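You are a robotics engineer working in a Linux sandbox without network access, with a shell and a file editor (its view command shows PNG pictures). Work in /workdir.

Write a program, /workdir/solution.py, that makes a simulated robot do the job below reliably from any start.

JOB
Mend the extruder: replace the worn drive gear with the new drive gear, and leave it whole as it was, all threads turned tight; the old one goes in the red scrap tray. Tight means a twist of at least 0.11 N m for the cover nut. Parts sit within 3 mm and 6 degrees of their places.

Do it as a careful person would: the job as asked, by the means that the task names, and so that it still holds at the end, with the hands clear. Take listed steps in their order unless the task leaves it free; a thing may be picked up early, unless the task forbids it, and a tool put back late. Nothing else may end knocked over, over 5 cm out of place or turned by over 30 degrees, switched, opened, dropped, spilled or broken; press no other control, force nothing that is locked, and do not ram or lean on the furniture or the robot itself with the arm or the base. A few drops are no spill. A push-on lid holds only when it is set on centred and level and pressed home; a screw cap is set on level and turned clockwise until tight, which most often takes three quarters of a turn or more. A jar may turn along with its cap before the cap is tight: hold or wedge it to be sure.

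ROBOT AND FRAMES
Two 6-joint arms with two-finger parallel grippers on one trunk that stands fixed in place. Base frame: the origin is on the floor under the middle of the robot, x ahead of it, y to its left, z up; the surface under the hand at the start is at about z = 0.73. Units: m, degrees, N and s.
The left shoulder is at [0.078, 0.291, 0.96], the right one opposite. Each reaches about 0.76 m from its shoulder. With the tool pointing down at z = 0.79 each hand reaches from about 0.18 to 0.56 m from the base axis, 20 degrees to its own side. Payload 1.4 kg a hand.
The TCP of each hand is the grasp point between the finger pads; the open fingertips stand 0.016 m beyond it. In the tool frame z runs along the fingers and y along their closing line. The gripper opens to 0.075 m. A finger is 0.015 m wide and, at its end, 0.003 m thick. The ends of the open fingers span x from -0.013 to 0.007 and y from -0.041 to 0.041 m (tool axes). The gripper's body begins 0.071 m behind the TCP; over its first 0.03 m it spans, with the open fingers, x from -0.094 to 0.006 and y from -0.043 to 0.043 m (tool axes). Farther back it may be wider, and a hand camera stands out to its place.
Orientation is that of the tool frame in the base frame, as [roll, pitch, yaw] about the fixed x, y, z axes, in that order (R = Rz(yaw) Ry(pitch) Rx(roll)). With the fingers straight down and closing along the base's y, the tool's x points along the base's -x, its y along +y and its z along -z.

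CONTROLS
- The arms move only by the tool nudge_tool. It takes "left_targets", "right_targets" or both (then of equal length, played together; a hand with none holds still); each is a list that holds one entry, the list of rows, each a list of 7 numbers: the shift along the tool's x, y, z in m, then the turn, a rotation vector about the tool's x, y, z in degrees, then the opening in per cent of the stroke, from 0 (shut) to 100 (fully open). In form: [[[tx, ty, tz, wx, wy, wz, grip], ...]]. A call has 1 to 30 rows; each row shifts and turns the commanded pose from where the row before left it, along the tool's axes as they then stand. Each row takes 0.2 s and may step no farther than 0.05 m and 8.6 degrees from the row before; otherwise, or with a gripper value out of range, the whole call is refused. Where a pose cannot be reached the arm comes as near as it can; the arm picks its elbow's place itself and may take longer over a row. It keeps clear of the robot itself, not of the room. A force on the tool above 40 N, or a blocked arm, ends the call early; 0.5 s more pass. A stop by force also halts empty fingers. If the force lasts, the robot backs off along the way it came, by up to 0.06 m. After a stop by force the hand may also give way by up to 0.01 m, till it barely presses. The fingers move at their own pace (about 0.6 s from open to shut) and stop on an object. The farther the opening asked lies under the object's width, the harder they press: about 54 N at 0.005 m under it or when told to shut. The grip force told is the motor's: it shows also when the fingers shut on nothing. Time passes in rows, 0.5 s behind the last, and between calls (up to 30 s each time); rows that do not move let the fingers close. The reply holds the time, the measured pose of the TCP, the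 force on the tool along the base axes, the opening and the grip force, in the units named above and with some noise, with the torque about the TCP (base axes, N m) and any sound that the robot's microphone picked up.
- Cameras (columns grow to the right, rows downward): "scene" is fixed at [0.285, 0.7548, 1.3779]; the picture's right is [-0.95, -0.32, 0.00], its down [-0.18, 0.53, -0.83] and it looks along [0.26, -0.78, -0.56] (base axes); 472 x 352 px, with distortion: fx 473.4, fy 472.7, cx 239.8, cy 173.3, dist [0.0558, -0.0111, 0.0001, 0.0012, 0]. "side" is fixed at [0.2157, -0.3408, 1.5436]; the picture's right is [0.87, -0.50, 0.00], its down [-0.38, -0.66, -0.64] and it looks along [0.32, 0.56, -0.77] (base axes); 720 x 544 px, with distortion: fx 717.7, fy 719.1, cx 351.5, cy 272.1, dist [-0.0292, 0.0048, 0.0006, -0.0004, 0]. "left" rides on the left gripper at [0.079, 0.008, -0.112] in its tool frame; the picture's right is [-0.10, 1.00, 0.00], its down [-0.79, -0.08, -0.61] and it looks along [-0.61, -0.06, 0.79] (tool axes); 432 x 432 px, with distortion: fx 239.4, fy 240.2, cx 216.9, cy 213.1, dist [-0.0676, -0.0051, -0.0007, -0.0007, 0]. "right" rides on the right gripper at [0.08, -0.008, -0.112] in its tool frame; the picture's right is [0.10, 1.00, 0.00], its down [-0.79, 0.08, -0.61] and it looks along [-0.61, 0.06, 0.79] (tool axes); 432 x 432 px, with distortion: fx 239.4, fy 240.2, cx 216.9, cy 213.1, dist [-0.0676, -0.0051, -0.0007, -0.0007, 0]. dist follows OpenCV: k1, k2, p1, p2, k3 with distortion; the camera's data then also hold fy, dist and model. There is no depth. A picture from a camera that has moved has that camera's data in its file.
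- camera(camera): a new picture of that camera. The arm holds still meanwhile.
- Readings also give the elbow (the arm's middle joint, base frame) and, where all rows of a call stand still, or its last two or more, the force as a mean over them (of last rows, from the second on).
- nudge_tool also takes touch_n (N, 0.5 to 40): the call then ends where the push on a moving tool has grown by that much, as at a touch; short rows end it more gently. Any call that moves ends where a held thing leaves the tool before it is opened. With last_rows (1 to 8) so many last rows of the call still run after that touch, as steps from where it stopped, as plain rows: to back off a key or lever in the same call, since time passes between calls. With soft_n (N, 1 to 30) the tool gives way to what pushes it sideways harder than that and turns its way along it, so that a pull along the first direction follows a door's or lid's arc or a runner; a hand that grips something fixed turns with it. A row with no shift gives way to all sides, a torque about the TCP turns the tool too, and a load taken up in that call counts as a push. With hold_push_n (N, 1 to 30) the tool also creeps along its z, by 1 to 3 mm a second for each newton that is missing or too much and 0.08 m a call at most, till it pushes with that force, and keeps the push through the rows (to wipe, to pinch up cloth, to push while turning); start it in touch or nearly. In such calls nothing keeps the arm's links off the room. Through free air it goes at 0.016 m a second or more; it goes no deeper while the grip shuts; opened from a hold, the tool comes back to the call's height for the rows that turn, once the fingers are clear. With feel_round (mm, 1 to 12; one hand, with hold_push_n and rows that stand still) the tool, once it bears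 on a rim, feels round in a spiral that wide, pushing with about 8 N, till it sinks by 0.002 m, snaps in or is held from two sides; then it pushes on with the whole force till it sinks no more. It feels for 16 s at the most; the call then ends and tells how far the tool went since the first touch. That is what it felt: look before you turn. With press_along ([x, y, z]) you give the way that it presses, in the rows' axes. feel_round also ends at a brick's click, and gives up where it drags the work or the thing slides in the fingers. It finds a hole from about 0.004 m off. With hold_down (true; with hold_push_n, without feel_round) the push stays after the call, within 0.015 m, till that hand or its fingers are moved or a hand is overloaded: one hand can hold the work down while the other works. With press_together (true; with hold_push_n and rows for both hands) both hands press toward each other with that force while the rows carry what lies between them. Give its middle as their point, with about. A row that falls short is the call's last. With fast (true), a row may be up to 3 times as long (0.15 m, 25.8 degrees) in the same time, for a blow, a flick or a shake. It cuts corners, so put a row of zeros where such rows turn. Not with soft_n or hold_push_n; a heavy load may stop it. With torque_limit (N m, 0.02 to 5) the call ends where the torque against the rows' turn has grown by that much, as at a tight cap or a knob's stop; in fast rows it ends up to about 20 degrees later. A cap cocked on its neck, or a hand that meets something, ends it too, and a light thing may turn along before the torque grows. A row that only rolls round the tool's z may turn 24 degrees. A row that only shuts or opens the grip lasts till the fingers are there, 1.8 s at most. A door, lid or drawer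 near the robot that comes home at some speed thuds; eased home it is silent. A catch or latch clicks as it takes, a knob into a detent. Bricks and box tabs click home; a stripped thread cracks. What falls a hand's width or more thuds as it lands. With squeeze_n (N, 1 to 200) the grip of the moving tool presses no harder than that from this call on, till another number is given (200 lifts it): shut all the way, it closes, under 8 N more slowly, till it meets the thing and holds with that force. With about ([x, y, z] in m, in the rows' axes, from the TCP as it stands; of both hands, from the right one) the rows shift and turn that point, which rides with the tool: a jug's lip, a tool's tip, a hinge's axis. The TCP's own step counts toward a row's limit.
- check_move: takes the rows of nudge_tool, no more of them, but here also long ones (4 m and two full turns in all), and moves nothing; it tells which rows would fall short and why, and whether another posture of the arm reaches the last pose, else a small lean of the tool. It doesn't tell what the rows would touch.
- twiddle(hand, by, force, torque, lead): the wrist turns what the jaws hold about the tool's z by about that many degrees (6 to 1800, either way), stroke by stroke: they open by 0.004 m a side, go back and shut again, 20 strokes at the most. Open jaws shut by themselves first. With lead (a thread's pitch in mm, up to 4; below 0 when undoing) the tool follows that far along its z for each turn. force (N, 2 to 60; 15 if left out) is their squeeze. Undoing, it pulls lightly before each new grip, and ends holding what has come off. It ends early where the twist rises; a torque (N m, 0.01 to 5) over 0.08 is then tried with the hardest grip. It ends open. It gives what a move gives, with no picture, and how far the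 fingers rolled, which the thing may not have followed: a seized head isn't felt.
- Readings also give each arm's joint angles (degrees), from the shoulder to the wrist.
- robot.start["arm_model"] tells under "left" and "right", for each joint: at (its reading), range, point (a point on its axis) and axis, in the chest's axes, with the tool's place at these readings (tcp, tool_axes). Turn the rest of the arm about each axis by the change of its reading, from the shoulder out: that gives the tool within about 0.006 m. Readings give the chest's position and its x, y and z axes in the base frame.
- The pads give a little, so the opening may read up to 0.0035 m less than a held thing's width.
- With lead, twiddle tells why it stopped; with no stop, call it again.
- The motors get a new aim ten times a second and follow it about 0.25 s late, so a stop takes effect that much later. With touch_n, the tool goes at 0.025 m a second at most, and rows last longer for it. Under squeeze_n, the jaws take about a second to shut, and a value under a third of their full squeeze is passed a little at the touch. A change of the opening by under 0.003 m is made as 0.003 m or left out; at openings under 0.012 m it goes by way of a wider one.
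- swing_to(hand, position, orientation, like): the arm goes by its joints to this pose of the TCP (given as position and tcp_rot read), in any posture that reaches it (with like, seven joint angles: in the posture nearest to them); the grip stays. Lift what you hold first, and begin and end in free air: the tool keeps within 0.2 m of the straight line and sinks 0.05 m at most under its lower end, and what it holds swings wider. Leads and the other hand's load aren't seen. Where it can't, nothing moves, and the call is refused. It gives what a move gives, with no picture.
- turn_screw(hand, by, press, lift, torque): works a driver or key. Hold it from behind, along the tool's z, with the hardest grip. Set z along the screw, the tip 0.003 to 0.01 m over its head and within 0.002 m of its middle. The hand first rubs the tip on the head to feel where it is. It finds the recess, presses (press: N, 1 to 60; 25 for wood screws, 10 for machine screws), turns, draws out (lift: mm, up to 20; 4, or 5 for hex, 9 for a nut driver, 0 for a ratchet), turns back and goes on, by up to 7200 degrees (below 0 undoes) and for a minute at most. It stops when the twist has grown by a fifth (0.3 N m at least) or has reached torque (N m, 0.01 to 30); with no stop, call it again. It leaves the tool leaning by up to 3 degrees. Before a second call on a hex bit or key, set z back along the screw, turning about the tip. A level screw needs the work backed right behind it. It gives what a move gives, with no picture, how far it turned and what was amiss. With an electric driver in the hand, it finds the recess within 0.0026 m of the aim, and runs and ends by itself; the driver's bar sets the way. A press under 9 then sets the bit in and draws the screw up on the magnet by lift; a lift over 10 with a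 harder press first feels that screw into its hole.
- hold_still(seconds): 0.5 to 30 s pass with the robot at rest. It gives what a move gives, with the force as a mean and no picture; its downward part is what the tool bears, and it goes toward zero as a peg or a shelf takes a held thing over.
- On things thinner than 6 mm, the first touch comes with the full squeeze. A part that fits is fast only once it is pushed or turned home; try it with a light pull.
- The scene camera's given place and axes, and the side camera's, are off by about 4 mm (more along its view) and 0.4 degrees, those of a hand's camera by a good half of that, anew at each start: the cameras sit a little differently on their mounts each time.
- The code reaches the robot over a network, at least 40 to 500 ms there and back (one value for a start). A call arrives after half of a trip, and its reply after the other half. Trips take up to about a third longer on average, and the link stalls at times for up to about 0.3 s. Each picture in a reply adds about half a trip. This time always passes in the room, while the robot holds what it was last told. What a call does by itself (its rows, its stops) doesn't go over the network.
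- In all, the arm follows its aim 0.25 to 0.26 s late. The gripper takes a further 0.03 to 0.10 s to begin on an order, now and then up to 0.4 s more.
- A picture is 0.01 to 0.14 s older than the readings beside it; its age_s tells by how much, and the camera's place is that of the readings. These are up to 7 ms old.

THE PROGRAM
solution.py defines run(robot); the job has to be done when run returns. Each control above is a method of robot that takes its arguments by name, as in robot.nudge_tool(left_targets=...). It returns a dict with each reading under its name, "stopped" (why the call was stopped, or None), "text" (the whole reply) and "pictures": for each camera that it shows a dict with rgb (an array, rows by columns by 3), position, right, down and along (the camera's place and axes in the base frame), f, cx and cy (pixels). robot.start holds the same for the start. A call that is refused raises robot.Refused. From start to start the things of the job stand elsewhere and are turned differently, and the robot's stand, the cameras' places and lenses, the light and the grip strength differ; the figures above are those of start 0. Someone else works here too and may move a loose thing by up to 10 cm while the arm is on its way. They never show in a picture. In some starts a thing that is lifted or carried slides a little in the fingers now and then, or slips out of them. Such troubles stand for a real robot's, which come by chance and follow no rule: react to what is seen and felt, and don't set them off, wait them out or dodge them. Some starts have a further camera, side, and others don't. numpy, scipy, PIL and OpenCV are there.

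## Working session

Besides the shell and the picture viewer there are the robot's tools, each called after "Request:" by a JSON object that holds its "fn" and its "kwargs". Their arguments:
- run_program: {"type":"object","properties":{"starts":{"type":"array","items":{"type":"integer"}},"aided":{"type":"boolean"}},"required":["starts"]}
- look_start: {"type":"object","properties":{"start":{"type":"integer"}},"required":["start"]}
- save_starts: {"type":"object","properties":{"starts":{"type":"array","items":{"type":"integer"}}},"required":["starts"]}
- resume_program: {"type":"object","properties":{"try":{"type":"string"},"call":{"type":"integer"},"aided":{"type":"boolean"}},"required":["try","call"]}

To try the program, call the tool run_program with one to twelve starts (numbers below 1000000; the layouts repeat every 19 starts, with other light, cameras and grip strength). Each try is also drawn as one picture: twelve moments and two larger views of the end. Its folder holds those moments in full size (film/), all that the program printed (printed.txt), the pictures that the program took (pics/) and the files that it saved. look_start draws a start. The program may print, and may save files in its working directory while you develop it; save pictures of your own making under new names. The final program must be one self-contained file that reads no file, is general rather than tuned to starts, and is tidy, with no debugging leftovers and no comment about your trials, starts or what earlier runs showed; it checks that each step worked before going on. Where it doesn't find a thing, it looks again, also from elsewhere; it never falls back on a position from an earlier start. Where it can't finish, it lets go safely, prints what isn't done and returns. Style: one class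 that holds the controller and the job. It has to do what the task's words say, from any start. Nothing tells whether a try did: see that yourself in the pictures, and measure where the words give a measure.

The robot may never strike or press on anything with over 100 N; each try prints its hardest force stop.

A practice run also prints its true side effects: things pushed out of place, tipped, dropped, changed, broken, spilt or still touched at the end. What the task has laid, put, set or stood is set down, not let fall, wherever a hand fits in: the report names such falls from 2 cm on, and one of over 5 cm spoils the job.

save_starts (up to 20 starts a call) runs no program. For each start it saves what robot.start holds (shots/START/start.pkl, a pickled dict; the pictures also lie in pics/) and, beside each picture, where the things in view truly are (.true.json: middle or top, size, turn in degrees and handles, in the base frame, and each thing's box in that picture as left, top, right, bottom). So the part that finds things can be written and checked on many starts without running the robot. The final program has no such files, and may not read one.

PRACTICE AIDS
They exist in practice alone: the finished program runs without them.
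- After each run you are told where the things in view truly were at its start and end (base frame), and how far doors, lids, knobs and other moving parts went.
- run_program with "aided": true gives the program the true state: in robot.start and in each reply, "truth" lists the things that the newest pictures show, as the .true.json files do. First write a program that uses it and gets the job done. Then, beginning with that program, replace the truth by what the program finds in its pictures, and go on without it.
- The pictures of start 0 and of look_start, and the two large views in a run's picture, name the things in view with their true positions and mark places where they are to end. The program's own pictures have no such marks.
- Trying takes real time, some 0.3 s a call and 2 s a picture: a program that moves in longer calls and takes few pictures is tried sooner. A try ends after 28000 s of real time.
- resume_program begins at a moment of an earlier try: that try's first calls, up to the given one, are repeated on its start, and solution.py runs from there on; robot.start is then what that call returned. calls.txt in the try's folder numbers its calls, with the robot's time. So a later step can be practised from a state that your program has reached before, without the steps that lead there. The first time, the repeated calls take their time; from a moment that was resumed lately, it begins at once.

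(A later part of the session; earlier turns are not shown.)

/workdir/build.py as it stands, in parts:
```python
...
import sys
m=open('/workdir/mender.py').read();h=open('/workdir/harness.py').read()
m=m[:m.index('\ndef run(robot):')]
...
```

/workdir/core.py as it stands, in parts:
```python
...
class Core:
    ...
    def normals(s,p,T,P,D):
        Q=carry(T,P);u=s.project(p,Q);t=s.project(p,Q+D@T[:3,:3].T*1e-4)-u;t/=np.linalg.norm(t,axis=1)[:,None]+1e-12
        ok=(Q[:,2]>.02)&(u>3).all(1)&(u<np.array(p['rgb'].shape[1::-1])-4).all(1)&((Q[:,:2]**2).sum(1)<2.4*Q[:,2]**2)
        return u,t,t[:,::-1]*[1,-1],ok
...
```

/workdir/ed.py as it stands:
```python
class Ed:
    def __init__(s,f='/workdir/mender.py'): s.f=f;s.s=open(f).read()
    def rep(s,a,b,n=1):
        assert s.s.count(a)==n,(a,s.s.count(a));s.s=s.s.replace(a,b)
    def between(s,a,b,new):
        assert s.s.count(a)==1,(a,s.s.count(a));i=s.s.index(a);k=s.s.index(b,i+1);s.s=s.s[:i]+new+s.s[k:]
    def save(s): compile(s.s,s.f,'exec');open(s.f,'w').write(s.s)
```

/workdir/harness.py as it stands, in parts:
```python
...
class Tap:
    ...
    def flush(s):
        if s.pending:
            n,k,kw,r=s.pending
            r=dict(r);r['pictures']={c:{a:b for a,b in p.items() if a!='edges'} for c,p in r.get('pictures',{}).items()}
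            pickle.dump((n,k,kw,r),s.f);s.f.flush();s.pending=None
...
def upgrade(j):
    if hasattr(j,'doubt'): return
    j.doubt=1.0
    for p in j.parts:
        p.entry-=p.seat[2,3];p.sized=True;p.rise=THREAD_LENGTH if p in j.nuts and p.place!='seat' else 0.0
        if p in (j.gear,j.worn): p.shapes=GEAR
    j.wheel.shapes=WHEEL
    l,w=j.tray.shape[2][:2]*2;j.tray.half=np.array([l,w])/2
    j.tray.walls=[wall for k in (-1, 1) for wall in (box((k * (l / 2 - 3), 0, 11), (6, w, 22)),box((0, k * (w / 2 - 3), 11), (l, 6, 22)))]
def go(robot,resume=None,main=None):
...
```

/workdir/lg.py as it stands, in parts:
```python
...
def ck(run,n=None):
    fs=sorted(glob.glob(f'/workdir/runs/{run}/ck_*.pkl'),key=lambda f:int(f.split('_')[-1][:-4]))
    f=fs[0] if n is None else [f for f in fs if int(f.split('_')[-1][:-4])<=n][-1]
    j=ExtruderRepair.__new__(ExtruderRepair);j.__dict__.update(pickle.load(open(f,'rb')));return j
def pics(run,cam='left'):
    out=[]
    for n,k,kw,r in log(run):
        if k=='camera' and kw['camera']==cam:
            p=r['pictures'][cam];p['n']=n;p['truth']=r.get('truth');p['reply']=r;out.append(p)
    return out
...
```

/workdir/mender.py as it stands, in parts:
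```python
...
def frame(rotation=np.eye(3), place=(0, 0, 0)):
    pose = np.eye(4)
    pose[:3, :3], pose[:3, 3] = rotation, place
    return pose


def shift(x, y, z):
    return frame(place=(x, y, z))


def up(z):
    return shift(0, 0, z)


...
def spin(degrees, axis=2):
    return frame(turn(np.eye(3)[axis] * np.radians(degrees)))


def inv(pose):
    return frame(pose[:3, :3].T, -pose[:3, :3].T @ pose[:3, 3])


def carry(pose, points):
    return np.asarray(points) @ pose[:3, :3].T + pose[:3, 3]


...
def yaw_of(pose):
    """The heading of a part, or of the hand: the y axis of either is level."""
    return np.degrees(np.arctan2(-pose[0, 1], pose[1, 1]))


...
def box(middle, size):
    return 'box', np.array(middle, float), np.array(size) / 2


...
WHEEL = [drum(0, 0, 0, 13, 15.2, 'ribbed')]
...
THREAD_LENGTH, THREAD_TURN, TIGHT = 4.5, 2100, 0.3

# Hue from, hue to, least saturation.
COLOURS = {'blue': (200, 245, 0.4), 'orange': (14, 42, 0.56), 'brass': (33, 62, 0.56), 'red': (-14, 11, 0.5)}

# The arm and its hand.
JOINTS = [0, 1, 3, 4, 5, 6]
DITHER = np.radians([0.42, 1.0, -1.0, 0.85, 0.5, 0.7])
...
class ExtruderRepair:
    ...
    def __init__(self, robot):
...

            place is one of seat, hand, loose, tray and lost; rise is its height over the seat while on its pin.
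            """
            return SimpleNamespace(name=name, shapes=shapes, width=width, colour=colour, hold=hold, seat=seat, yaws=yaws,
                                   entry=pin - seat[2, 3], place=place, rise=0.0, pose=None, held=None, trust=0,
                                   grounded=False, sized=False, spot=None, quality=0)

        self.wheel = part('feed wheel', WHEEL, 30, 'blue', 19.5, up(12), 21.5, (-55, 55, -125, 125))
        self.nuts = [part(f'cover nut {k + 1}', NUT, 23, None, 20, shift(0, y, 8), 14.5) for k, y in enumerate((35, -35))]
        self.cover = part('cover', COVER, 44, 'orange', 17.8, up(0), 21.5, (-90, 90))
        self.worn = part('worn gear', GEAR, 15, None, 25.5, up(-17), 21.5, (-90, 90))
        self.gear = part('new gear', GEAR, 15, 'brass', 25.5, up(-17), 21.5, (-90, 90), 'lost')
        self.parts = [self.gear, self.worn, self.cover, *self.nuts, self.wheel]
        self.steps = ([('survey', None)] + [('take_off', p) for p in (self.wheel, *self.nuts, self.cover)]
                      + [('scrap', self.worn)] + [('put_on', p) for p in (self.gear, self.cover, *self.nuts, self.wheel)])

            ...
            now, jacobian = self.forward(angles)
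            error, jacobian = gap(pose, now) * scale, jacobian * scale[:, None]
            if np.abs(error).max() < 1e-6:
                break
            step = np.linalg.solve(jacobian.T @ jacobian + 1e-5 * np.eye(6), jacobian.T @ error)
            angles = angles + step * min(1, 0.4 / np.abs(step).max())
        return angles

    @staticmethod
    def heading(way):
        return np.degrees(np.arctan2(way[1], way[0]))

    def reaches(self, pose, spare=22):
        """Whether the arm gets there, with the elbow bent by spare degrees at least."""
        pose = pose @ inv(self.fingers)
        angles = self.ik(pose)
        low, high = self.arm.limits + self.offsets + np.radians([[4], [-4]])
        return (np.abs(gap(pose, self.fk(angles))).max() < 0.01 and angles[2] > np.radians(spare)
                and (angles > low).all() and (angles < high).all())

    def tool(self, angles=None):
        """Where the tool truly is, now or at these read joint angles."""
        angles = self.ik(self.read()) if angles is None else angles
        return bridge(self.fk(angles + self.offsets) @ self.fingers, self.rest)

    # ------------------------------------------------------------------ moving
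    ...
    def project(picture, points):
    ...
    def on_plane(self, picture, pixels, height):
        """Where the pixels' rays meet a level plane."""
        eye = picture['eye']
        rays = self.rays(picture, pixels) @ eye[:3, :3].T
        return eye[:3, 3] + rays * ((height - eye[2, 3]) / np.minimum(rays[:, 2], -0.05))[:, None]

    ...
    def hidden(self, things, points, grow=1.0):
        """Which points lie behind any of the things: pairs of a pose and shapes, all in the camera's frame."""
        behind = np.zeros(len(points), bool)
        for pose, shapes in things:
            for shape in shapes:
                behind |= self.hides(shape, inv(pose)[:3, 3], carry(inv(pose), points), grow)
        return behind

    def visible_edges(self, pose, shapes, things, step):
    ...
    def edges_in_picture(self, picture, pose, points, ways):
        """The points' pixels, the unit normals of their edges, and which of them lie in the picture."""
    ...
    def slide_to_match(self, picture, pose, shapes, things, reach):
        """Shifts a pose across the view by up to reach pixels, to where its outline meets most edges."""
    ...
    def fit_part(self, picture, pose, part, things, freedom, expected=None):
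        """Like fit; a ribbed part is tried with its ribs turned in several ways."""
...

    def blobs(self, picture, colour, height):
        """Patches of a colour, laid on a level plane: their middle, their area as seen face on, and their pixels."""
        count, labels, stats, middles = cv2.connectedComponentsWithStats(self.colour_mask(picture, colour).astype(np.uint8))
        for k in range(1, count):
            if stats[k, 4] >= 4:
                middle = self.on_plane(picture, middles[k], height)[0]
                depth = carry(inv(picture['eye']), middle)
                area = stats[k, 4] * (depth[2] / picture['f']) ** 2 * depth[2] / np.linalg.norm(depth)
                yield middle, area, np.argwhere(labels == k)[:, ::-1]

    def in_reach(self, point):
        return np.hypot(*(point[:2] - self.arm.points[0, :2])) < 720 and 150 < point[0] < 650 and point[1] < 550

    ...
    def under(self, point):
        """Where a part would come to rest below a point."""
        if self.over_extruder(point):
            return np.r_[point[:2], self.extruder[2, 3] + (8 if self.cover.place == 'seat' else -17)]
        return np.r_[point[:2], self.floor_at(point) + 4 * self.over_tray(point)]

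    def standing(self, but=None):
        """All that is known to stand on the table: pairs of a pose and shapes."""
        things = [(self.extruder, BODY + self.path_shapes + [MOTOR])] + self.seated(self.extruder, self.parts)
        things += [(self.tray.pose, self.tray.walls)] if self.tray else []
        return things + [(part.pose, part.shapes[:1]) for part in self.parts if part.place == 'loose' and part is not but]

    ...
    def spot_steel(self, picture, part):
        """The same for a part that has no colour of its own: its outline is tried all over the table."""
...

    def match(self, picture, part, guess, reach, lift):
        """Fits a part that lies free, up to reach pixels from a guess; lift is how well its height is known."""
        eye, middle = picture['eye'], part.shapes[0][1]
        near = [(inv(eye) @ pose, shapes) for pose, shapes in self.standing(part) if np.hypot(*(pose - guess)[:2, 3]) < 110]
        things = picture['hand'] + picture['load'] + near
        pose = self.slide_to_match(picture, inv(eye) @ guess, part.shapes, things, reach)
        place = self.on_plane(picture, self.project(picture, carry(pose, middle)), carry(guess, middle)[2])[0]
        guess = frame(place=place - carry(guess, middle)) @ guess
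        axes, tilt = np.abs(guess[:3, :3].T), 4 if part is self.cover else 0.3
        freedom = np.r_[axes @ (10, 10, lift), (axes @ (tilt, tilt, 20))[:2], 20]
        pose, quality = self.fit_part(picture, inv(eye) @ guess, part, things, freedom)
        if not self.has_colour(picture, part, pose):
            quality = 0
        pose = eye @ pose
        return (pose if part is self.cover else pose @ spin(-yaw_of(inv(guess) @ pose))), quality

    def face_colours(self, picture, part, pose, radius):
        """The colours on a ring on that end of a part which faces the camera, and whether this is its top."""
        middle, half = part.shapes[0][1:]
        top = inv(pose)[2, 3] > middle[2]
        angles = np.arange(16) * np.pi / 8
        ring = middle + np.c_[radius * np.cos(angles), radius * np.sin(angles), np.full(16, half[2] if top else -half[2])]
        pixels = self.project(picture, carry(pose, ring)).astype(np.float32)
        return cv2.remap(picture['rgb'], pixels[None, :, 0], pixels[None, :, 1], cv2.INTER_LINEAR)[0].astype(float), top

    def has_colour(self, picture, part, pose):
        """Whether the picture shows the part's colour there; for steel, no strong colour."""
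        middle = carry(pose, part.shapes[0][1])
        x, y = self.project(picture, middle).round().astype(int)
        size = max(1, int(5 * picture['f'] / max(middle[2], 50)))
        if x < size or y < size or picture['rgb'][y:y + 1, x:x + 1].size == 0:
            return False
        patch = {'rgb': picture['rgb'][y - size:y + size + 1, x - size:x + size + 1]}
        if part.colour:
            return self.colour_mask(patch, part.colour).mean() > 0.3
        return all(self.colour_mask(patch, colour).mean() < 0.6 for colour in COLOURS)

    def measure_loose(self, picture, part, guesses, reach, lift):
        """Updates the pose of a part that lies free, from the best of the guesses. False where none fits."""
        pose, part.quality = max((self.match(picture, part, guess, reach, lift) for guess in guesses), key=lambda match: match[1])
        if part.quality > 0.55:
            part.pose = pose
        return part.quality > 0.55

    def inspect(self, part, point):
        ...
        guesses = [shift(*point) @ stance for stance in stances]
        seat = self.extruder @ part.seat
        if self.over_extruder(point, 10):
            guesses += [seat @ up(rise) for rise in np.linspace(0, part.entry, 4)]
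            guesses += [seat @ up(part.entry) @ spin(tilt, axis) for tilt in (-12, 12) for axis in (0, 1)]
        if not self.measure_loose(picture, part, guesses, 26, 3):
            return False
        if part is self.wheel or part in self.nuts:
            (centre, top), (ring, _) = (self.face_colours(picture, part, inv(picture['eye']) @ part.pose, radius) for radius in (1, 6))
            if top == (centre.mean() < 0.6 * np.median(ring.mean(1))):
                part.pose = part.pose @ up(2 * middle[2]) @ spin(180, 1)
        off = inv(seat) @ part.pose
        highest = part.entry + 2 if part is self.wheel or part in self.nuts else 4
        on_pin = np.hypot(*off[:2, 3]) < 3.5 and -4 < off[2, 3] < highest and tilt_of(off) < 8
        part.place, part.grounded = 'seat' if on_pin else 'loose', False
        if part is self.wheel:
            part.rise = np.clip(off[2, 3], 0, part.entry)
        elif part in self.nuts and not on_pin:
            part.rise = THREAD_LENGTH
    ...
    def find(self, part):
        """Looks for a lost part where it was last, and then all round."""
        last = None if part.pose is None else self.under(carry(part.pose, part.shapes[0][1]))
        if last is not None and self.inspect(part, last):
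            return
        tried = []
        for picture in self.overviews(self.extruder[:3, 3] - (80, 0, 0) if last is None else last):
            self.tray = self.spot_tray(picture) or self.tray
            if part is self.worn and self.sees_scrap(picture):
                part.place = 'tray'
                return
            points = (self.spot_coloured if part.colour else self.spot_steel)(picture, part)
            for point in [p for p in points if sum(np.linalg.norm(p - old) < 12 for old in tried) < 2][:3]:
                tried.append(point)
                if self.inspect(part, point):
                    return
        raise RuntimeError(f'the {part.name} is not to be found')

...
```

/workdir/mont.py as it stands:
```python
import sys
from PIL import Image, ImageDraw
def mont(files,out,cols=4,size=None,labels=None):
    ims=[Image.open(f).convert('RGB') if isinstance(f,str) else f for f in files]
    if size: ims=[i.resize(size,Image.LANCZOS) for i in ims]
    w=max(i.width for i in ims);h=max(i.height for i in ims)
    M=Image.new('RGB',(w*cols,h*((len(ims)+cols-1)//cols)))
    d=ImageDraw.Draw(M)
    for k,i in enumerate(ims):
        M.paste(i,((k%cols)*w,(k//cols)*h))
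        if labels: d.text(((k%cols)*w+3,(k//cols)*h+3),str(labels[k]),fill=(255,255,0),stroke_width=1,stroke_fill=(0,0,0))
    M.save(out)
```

View /workdir/pics/a.png

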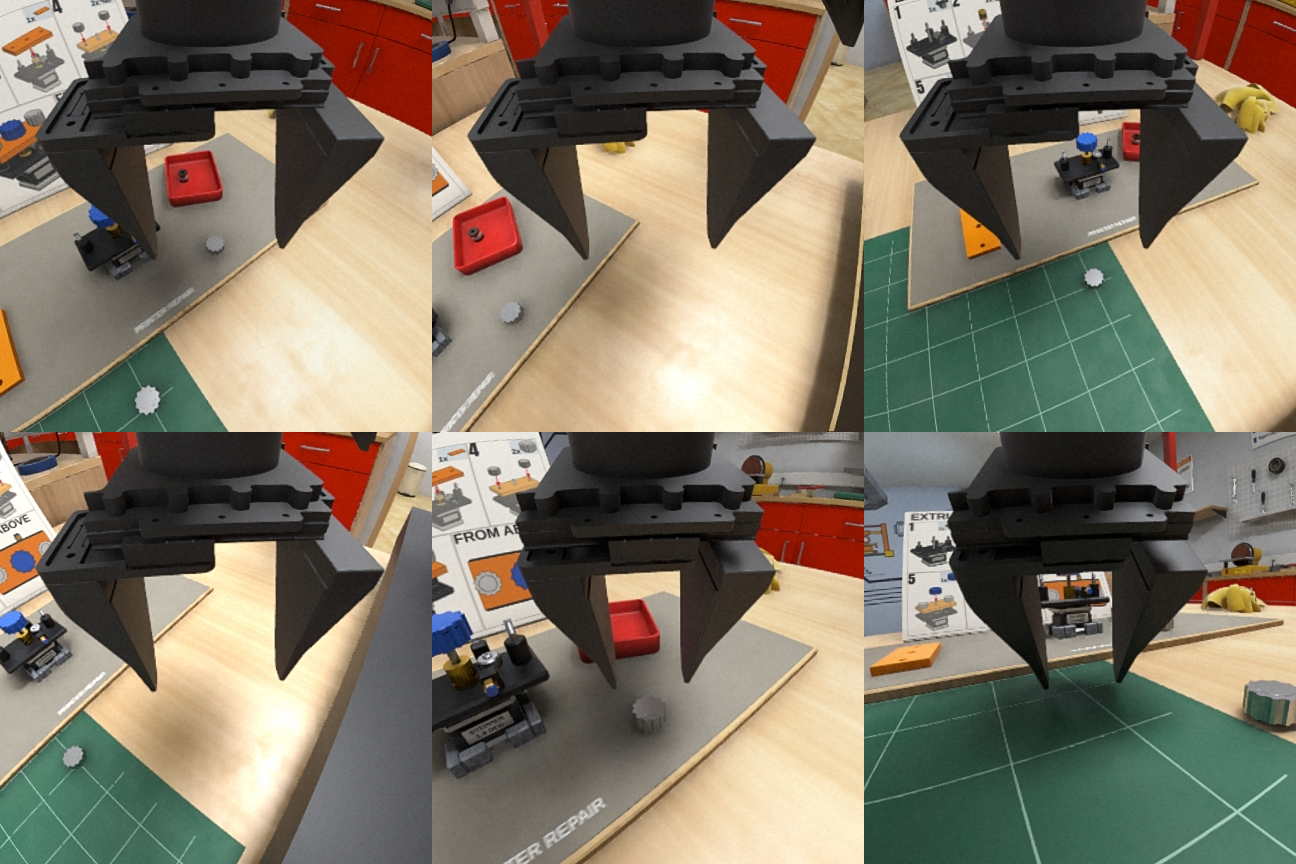

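```bash
cd /workdir; python3 - <<'E'
from ed import Ed
e=Ed()
e.between("        image, profile = picture['rgb']","        steps, rows = steps[2:-2]",'''        image, profiles = picture['rgb'].astype(np.float32), []
        for aside in (-1, 0, 1):
            grid = (pixels[:, None] + normals[:, None] * steps[:, None] + normals[:, None, ::-1] * [-aside, aside]).astype(np.float32)
            profiles.append(cv2.remap(image, grid[..., 0], grid[..., 1], cv2.INTER_CUBIC, borderMode=cv2.BORDER_REPLICATE))
        profile, askew = np.mean(profiles, 0), np.linalg.norm(profiles[2] - profiles[0], axis=2)[:, 2:-2]
''')
e.rep("(peak.any(1) & (slope[rows, best] > 10))","(peak.any(1) & (slope[rows, best] > np.maximum(10, ASK * askew[rows, best])))")
e.rep("THREAD_LENGTH, THREAD_TURN","ASK = 1.1\nTHREAD_LENGTH, THREAD_TURN")
e.save()
E
cat > u6.py <<'E'
from lg import *
import harness,time,mender
j=ck('026_start0',135);harness.upgrade(j)
P={p['n']:p for p in pics('029_start0')};P.update({1000+p['n']:p for p in pics('028_start0')});P.update({2000+p['n']:p for p in pics('026_start0')})
j.nuts[1].pose=shift(461,38,747);j.wheel.place='seat'
n1,n2=j.nuts
for ask in (0,0.8,1.1,1.5):
    mender.ASK=ask;out=[]
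    for n,part,pose in ((170,n1,n1.pose),(170,n2,n2.pose),(172,n2,n2.pose),(174,n1,n1.pose),(176,n1,n1.pose),(180,n2,n2.pose),(184,n1,n1.pose),(158,n2,shift(371.5,112,734.3)),(162,n2,shift(371.5,112,734.3)),(137,j.wheel,j.wheel.pose),(2116,j.gear,shift(474,-37,746)),(2118,j.gear,shift(474,-37,746)),(1137,j.cover,j.cover.pose),(170,j.worn,shift(593,-2,750))):
        old=part.place;part.place='lost';out.append(j.match(P[n],part,pose,14,3)[1]);part.place=old
    neg=[j.match(P[186],n1,n1.pose,8,0.1)[1]]
    rng=np.random.default_rng(0)
    for n in (170,174,180,186,137,2098):
        k=0
        while k<12:
            pt=j.under(np.array([rng.uniform(300,680),rng.uniform(-150,350),0]));s=carry(inv(P[n]['eye']),pt)
            if (np.abs(s[:2])<.8*s[2]).all() and s[2]<420 and min(np.linalg.norm(pt-q.pose[:3,3]) for q in j.nuts)>50:
                k+=1;neg.append(j.match(P[n],n1,shift(*pt),14,3)[1])
    print(ask,np.array(out),'neg',neg[0],np.sort(neg)[::-1][:10])
E
python3 u6.py
```

```text
0 [0.8 0.7 0.7 0.8 0.8 0.7 0.8 0.8 0.5 0.9 1.  0.9 1.  0.8] neg 0.5 [0.8 0.6 0.6 0.6 0.5 0.5 0.5 0.5 0.5 0.4]
0.8 [0.8 0.7 0.7 0.8 0.8 0.7 0.7 0.8 0.5 0.9 1.  0.9 1.  0.8] neg 0.4645669291338583 [0.8 0.6 0.5 0.5 0.5 0.5 0.5 0.4 0.4 0.4]
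1.1 [0.8 0.7 0.7 0.7 0.8 0.7 0.7 0.7 0.5 0.9 1.  0.9 1.  0.8] neg 0.4140625 [0.8 0.5 0.5 0.5 0.4 0.4 0.4 0.4 0.4 0.4]
1.5 [0.8 0.7 0.7 0.7 0.8 0.6 0.7 0.7 0.4 0.8 1.  0.8 1.  0.8] neg 0.3779527559055118 [0.7 0.4 0.4 0.4 0.4 0.4 0.4 0.3 0.3 0.3]
```

```bash
cd /workdir; python3 - <<'E'
from ed import Ed
e=Ed()
e.rep("ASK = 1.1\n","");e.rep("ASK * askew","1.1 * askew")
e.between("    def match(","    def measure_loose(",'''    def match(self, picture, part, guess, reach, lift):
        """Fits a thing that lies free, up to reach pixels from a guess; lift is how well its height is known."""
        eye, middle = picture['eye'], part.shapes[0][1]
        near = [(inv(eye) @ pose, shapes) for pose, shapes in self.standing(part) if np.hypot(*(pose - guess)[:2, 3]) < 160]
        things = picture['hand'] + picture['load'] + near
        pose = self.slide_to_match(picture, inv(eye) @ guess, part.shapes, things, reach)
        place = self.on_plane(picture, self.project(picture, carry(pose, middle)), carry(guess, middle)[2])[0]
        guess = frame(place=place - carry(guess, middle)) @ guess
        axes, tilt = np.abs(guess[:3, :3].T), 4 if part is self.cover else 0.3
        freedom = np.r_[axes @ (10, 10, lift), (axes @ (tilt, tilt, 20))[:2], 20]
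        pose, quality = self.fit_part(picture, inv(eye) @ guess, part, things, freedom)
        points, ways = self.visible_edges(pose, part.shapes, [], 2) 
        shown = self.edges_in_picture(picture, pose, points, ways)[2] & ~self.hidden(things, carry(pose, points))
        quality *= min(1, shown.mean() / 0.6) * self.colour_match(picture, part, pose, things)
        pose = eye @ pose
        return (pose if part.shapes[0][0] == 'box' else pose @ spin(-yaw_of(inv(guess) @ pose))), quality

    def face_pixels(self, picture, part, pose, share, things=()):
        """Pixels on a ring on that end of a part which faces the camera, and whether this is its top."""
        middle, half = part.shapes[0][1:]
        top = inv(pose)[2, 3] > middle[2]
        angles = np.arange(24) * np.pi / 12
        ring = carry(pose, middle + half * np.c_[share * np.cos(angles), share * np.sin(angles), np.full(24, 1 if top else -1)])
        pixels = self.project(picture, ring[~self.hidden(things, ring)]).round().astype(int)
        pixels = pixels[((pixels >= 0) & (pixels < picture['rgb'].shape[1::-1])).all(1)]
        return (pixels[:, 1], pixels[:, 0]), top

    def colour_match(self, picture, part, pose, things):
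        """How well a part's end shows its colour, from 0 to 1. Steel on its side mirrors the ground, and tells nothing."""
        if part.colour == 'steel' and abs((picture['eye'] @ pose)[2, 2]) < 0.5:
            return 0.88
        seen = self.colour_mask(picture, part.colour)[self.face_pixels(picture, part, pose, 0.6, things)[0]]
        return min(1, 2 * seen.sum() / max(len(seen), 6))

''')
e.between("    @staticmethod\n    def colour_mask","    def blobs(",'''    @staticmethod
    def colour_mask(picture, colour):
        if colour not in picture:
            image = cv2.GaussianBlur(picture['rgb'].astype(np.float32) / 255, (0, 0), 0.6)
            hue, saturation, value = cv2.split(cv2.cvtColor(image, cv2.COLOR_RGB2HSV))
            low, high, least, most = COLOURS[colour]
            picture[colour] = ((hue - low) % 360 < high - low) & (saturation >= least) & (saturation <= most) & (value > 0.12)
        return picture[colour]

''')
e.between("# Hue from","\n# The arm and its hand","""# Hue from and to, saturation from and to.
COLOURS = {'blue': (200, 245, 0.4, 1), 'orange': (14, 42, 0.56, 1), 'brass': (33, 62, 0.56, 1), 'red': (-14, 11, 0.5, 1),
           'steel': (0, 360, 0, 0.3)}
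""")
e.rep("NUT, 23, None,","NUT, 23, 'steel',");e.rep("GEAR, 15, None,","GEAR, 15, 'steel',")
e.rep("(self.spot_coloured if part.colour else self.spot_steel)","(self.spot_steel if part.colour == 'steel' else self.spot_coloured)")
e.between("            (centre, top), (ring, _)","                part.pose = part.pose @ up(2","""            (centre, top), (ring, _) = (self.face_pixels(picture, part, inv(picture['eye']) @ part.pose, share) for share in (0.08, 0.55))
            if top == (picture['rgb'][centre].mean() < 0.6 * picture['rgb'][ring].mean()):
""")
e.save()
h=Ed('/workdir/harness.py')
h.rep("    j.wheel.shapes=WHEEL\n","    j.wheel.shapes=WHEEL\n    for p in j.parts: p.colour=p.colour or 'steel'\n")
h.rep("if a!='edges'}","if a not in ('edges',*COLOURS)}")
h.save()
E
python3 u6.py 2>&1 | tail -1
cat > u7.py <<'E'
from lg import *
import harness,time,mender
j=ck('026_start0',135);harness.upgrade(j)
P={p['n']:p for p in pics('029_start0')};P.update({2000+p['n']:p for p in pics('026_start0')})
for c in('scene','side'):
    for p in pics('029_start0',c): P[p['n']]=p
j.nuts[1].pose=shift(461,38,747);j.wheel.place='seat'
for n in (170,172,174,176,177,178):
    p=P[n];
    for part in (j.nuts[0],j.worn):
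        old=part.place;part.place='lost';j.nuts[1].place='lost' if part is not j.worn else 'loose';t=time.time();r=j.spot_steel(p,part);part.place=old
        print(n,part.name,[x.round() for x in r[:5]],'%.1fs'%(time.time()-t))
j.tray=None
tray=SimpleNamespace(name='tray',shapes=[box((0,0,11),(100,80,22))],colour='red')
for n in (170,172,174,177,178,180,2013,2109,2111,2098):
    p=P[n]
    B=sorted((b for b in j.blobs(p,'red',757) if b[1]>200 and j.in_reach(b[0])),key=lambda b:-b[1])
    if not B: print(n,'none');continue
    t=time.time();R=[j.match(p,tray,shift(*B[0][0][:2],745.7)@spin(y),int(35*p['f']/np.linalg.norm(p['eye'][:3,3]-B[0][0])),0.5) for y in range(0,180,10)]
    R.sort(key=lambda r:-r[1]);print(n,[(r[0][:3,3].round(),round(yaw_of(r[0])%180),round(r[1],2)) for r in R[:4]],'%.1fs'%(time.time()-t))
E
python3 u7.py
```

```text
1.5 [0.8 0.7 0.7 0.7 0.8 0.7 0.7 0.7 0.5 0.9 1.  0.9 1.  0.1] neg 0.03450520833333333 [0.8 0.4 0.4 0.4 0.4 0.4 0.3 0.3 0.2 0.2]
170 cover nut 1 [array([372., 184., 737.]), array([460.,  37., 746.]), array([507., 153., 790.])] 7.6s
170 worn gear [array([525., 164., 790.])] 3.2s
172 cover nut 1 [array([459.,  35., 746.])] 6.4s
172 worn gear [array([588.,  -4., 750.])] 2.7s
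174 cover nut 1 [array([369., 187., 737.]), array([504., 150., 746.]), array([532., 176., 746.]), array([503., 172., 746.])] 8.1s
174 worn gear [array([521., 165., 790.])] 3.3s
176 cover nut 1 [array([363., 184., 737.])] 6.1s
176 worn gear [array([504., 112., 746.]), array([171., 108., 737.])] 2.5s
177 cover nut 1 [array([374., 196., 737.])] 8.1s
177 worn gear [] 3.0s
178 cover nut 1 [array([454.,  34., 746.]), array([498., 106., 746.])] 19.7s
178 worn gear [array([584.,  -4., 750.]), array([162., 456., 737.]), array([269., 107., 737.]), array([264., 336., 737.])] 7.8s
170 [(array([584., -13., 745.]), 153, np.float64(0.72)), (array([583., -12., 745.]), 155, np.float64(0.65)), (array([576.,   3., 746.]), 62, np.float64(0.53)), (array([576.,   2., 746.]), 61, np.float64(0.52))] 0.7s
172 [(array([579., -14., 744.]), 153, np.float64(0.6)), (array([579., -15., 745.]), 158, np.float64(0.44)), (array([576.,  -0., 745.]), 62, np.float64(0.4)), (array([571.,  -1., 745.]), 70, np.float64(0.36))] 0.8s
174 [(array([595.,  18., 746.]), 154, np.float64(0.0)), (array([603.,  22., 746.]), 2, np.float64(0.0)), (array([587.,   1., 746.]), 18, np.float64(0.0)), (array([578.,   9., 746.]), 56, np.float64(0.0))] 0.5s
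177 [(array([580.,   9., 746.]), 152, np.float64(0.61)), (array([578.,  21., 745.]), 67, np.float64(0.6)), (array([576.,  22., 746.]), 62, np.float64(0.56)), (array([580.,  20., 746.]), 64, np.float64(0.54))] 0.6s
178 [(array([573., -15., 745.]), 152, np.float64(0.52)), (array([573., -14., 746.]), 156, np.float64(0.43)), (array([571.,  -0., 746.]), 60, np.float64(0.35)), (array([567., -16., 746.]), 139, np.float64(0.3))] 0.7s
180 [(array([588., -15., 746.]), 153, np.float64(0.74)), (array([588., -16., 745.]), 153, np.float64(0.66)), (array([581.,  -0., 746.]), 63, np.float64(0.44)), (array([579.,  -4., 745.]), 70, np.float64(0.36))] 0.7s
2013 [(array([583.,  11., 746.]), 179, np.float64(0.19)), (array([588.,   1., 746.]), 90, np.float64(0.17)), (array([588.,   7., 746.]), 120, np.float64(0.1)), (array([579.,   8., 746.]), 108, np.float64(0.1))] 0.6s
2109 [(array([587., -11., 745.]), 160, np.float64(0.29)), (array([590., -23., 745.]), 63, np.float64(0.29)), (array([590.,  -7., 745.]), 149, np.float64(0.25)), (array([598.,   3., 746.]), 62, np.float64(0.23))] 0.8s
2111 [(array([575.,  -7., 748.]), 152, np.float64(0.46)), (array([591.,  -5., 747.]), 139, np.float64(0.21)), (array([584., -12., 747.]), 160, np.float64(0.18)), (array([603.,   2., 745.]), 131, np.float64(0.14))] 0.8s
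2098 [(array([586., -18., 746.]), 152, np.float64(0.7)), (array([587., -15., 746.]), 155, np.float64(0.52)), (array([592.,  -5., 746.]), 132, np.float64(0.45)), (array([591., -19., 746.]), 41, np.float64(0.43))] 0.8s
```

```bash
cd /workdir; cat > u8.py <<'E'
from lg import *
import harness,time,mender
j=ck('026_start0',135);harness.upgrade(j)
P={p['n']:p for p in pics('029_start0')};P.update({2000+p['n']:p for p in pics('026_start0')})
np.set_printoptions(precision=2)
j.worn.place='lost'
for n,pose in((170,shift(594,-2,750)),(172,shift(588,-4,750)),(2102,j.extruder@j.worn.seat),(2109,None),(2111,None)):
    p=P[n]
    T=[f for f in p['fits'] if f[0]=='load'][-1][1] if pose is None else inv(p['eye'])@j.match(p,j.worn,pose,10,3)[0]
    px,top=j.face_pixels(p,j.worn,T,.6);c=p['rgb'][px].astype(float);print(n,np.median(c,0),np.median(np.ptp(c,axis=1)/c.max(1)))
for n,part,pose in((170,j.nuts[0],j.nuts[0].pose),(180,j.nuts[1],shift(461,38,747)),(158,j.nuts[1],shift(371.5,112,734.3)),(184,j.nuts[0],j.nuts[0].pose)):
    p=P[n];T=inv(p['eye'])@j.match(p,part,pose,10,3)[0];px,top=j.face_pixels(p,part,T,.6);c=p['rgb'][px].astype(float);print(n,np.median(c,0),np.median(np.ptp(c,axis=1)/c.max(1)))
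E
python3 u8.py
```

```text
170 [68. 43. 37.] 0.4574163732394366
172 [92.5 76.  66.5] 0.2967032967032967
2102 [63. 58. 52.] 0.1636904761904762
2109 [54.5 52.  47. ] 0.1509433962264151
2111 [46.  42.5 37. ] 0.21103414151410194
170 [179.  181.  184.5] 0.02724815870753148
180 [100.   93.   90.5] 0.08391608391608392
158 [110.  104.5 102.5] 0.06667271407837445
184 [165.5 168.  175. ] 0.044860517718019605
```

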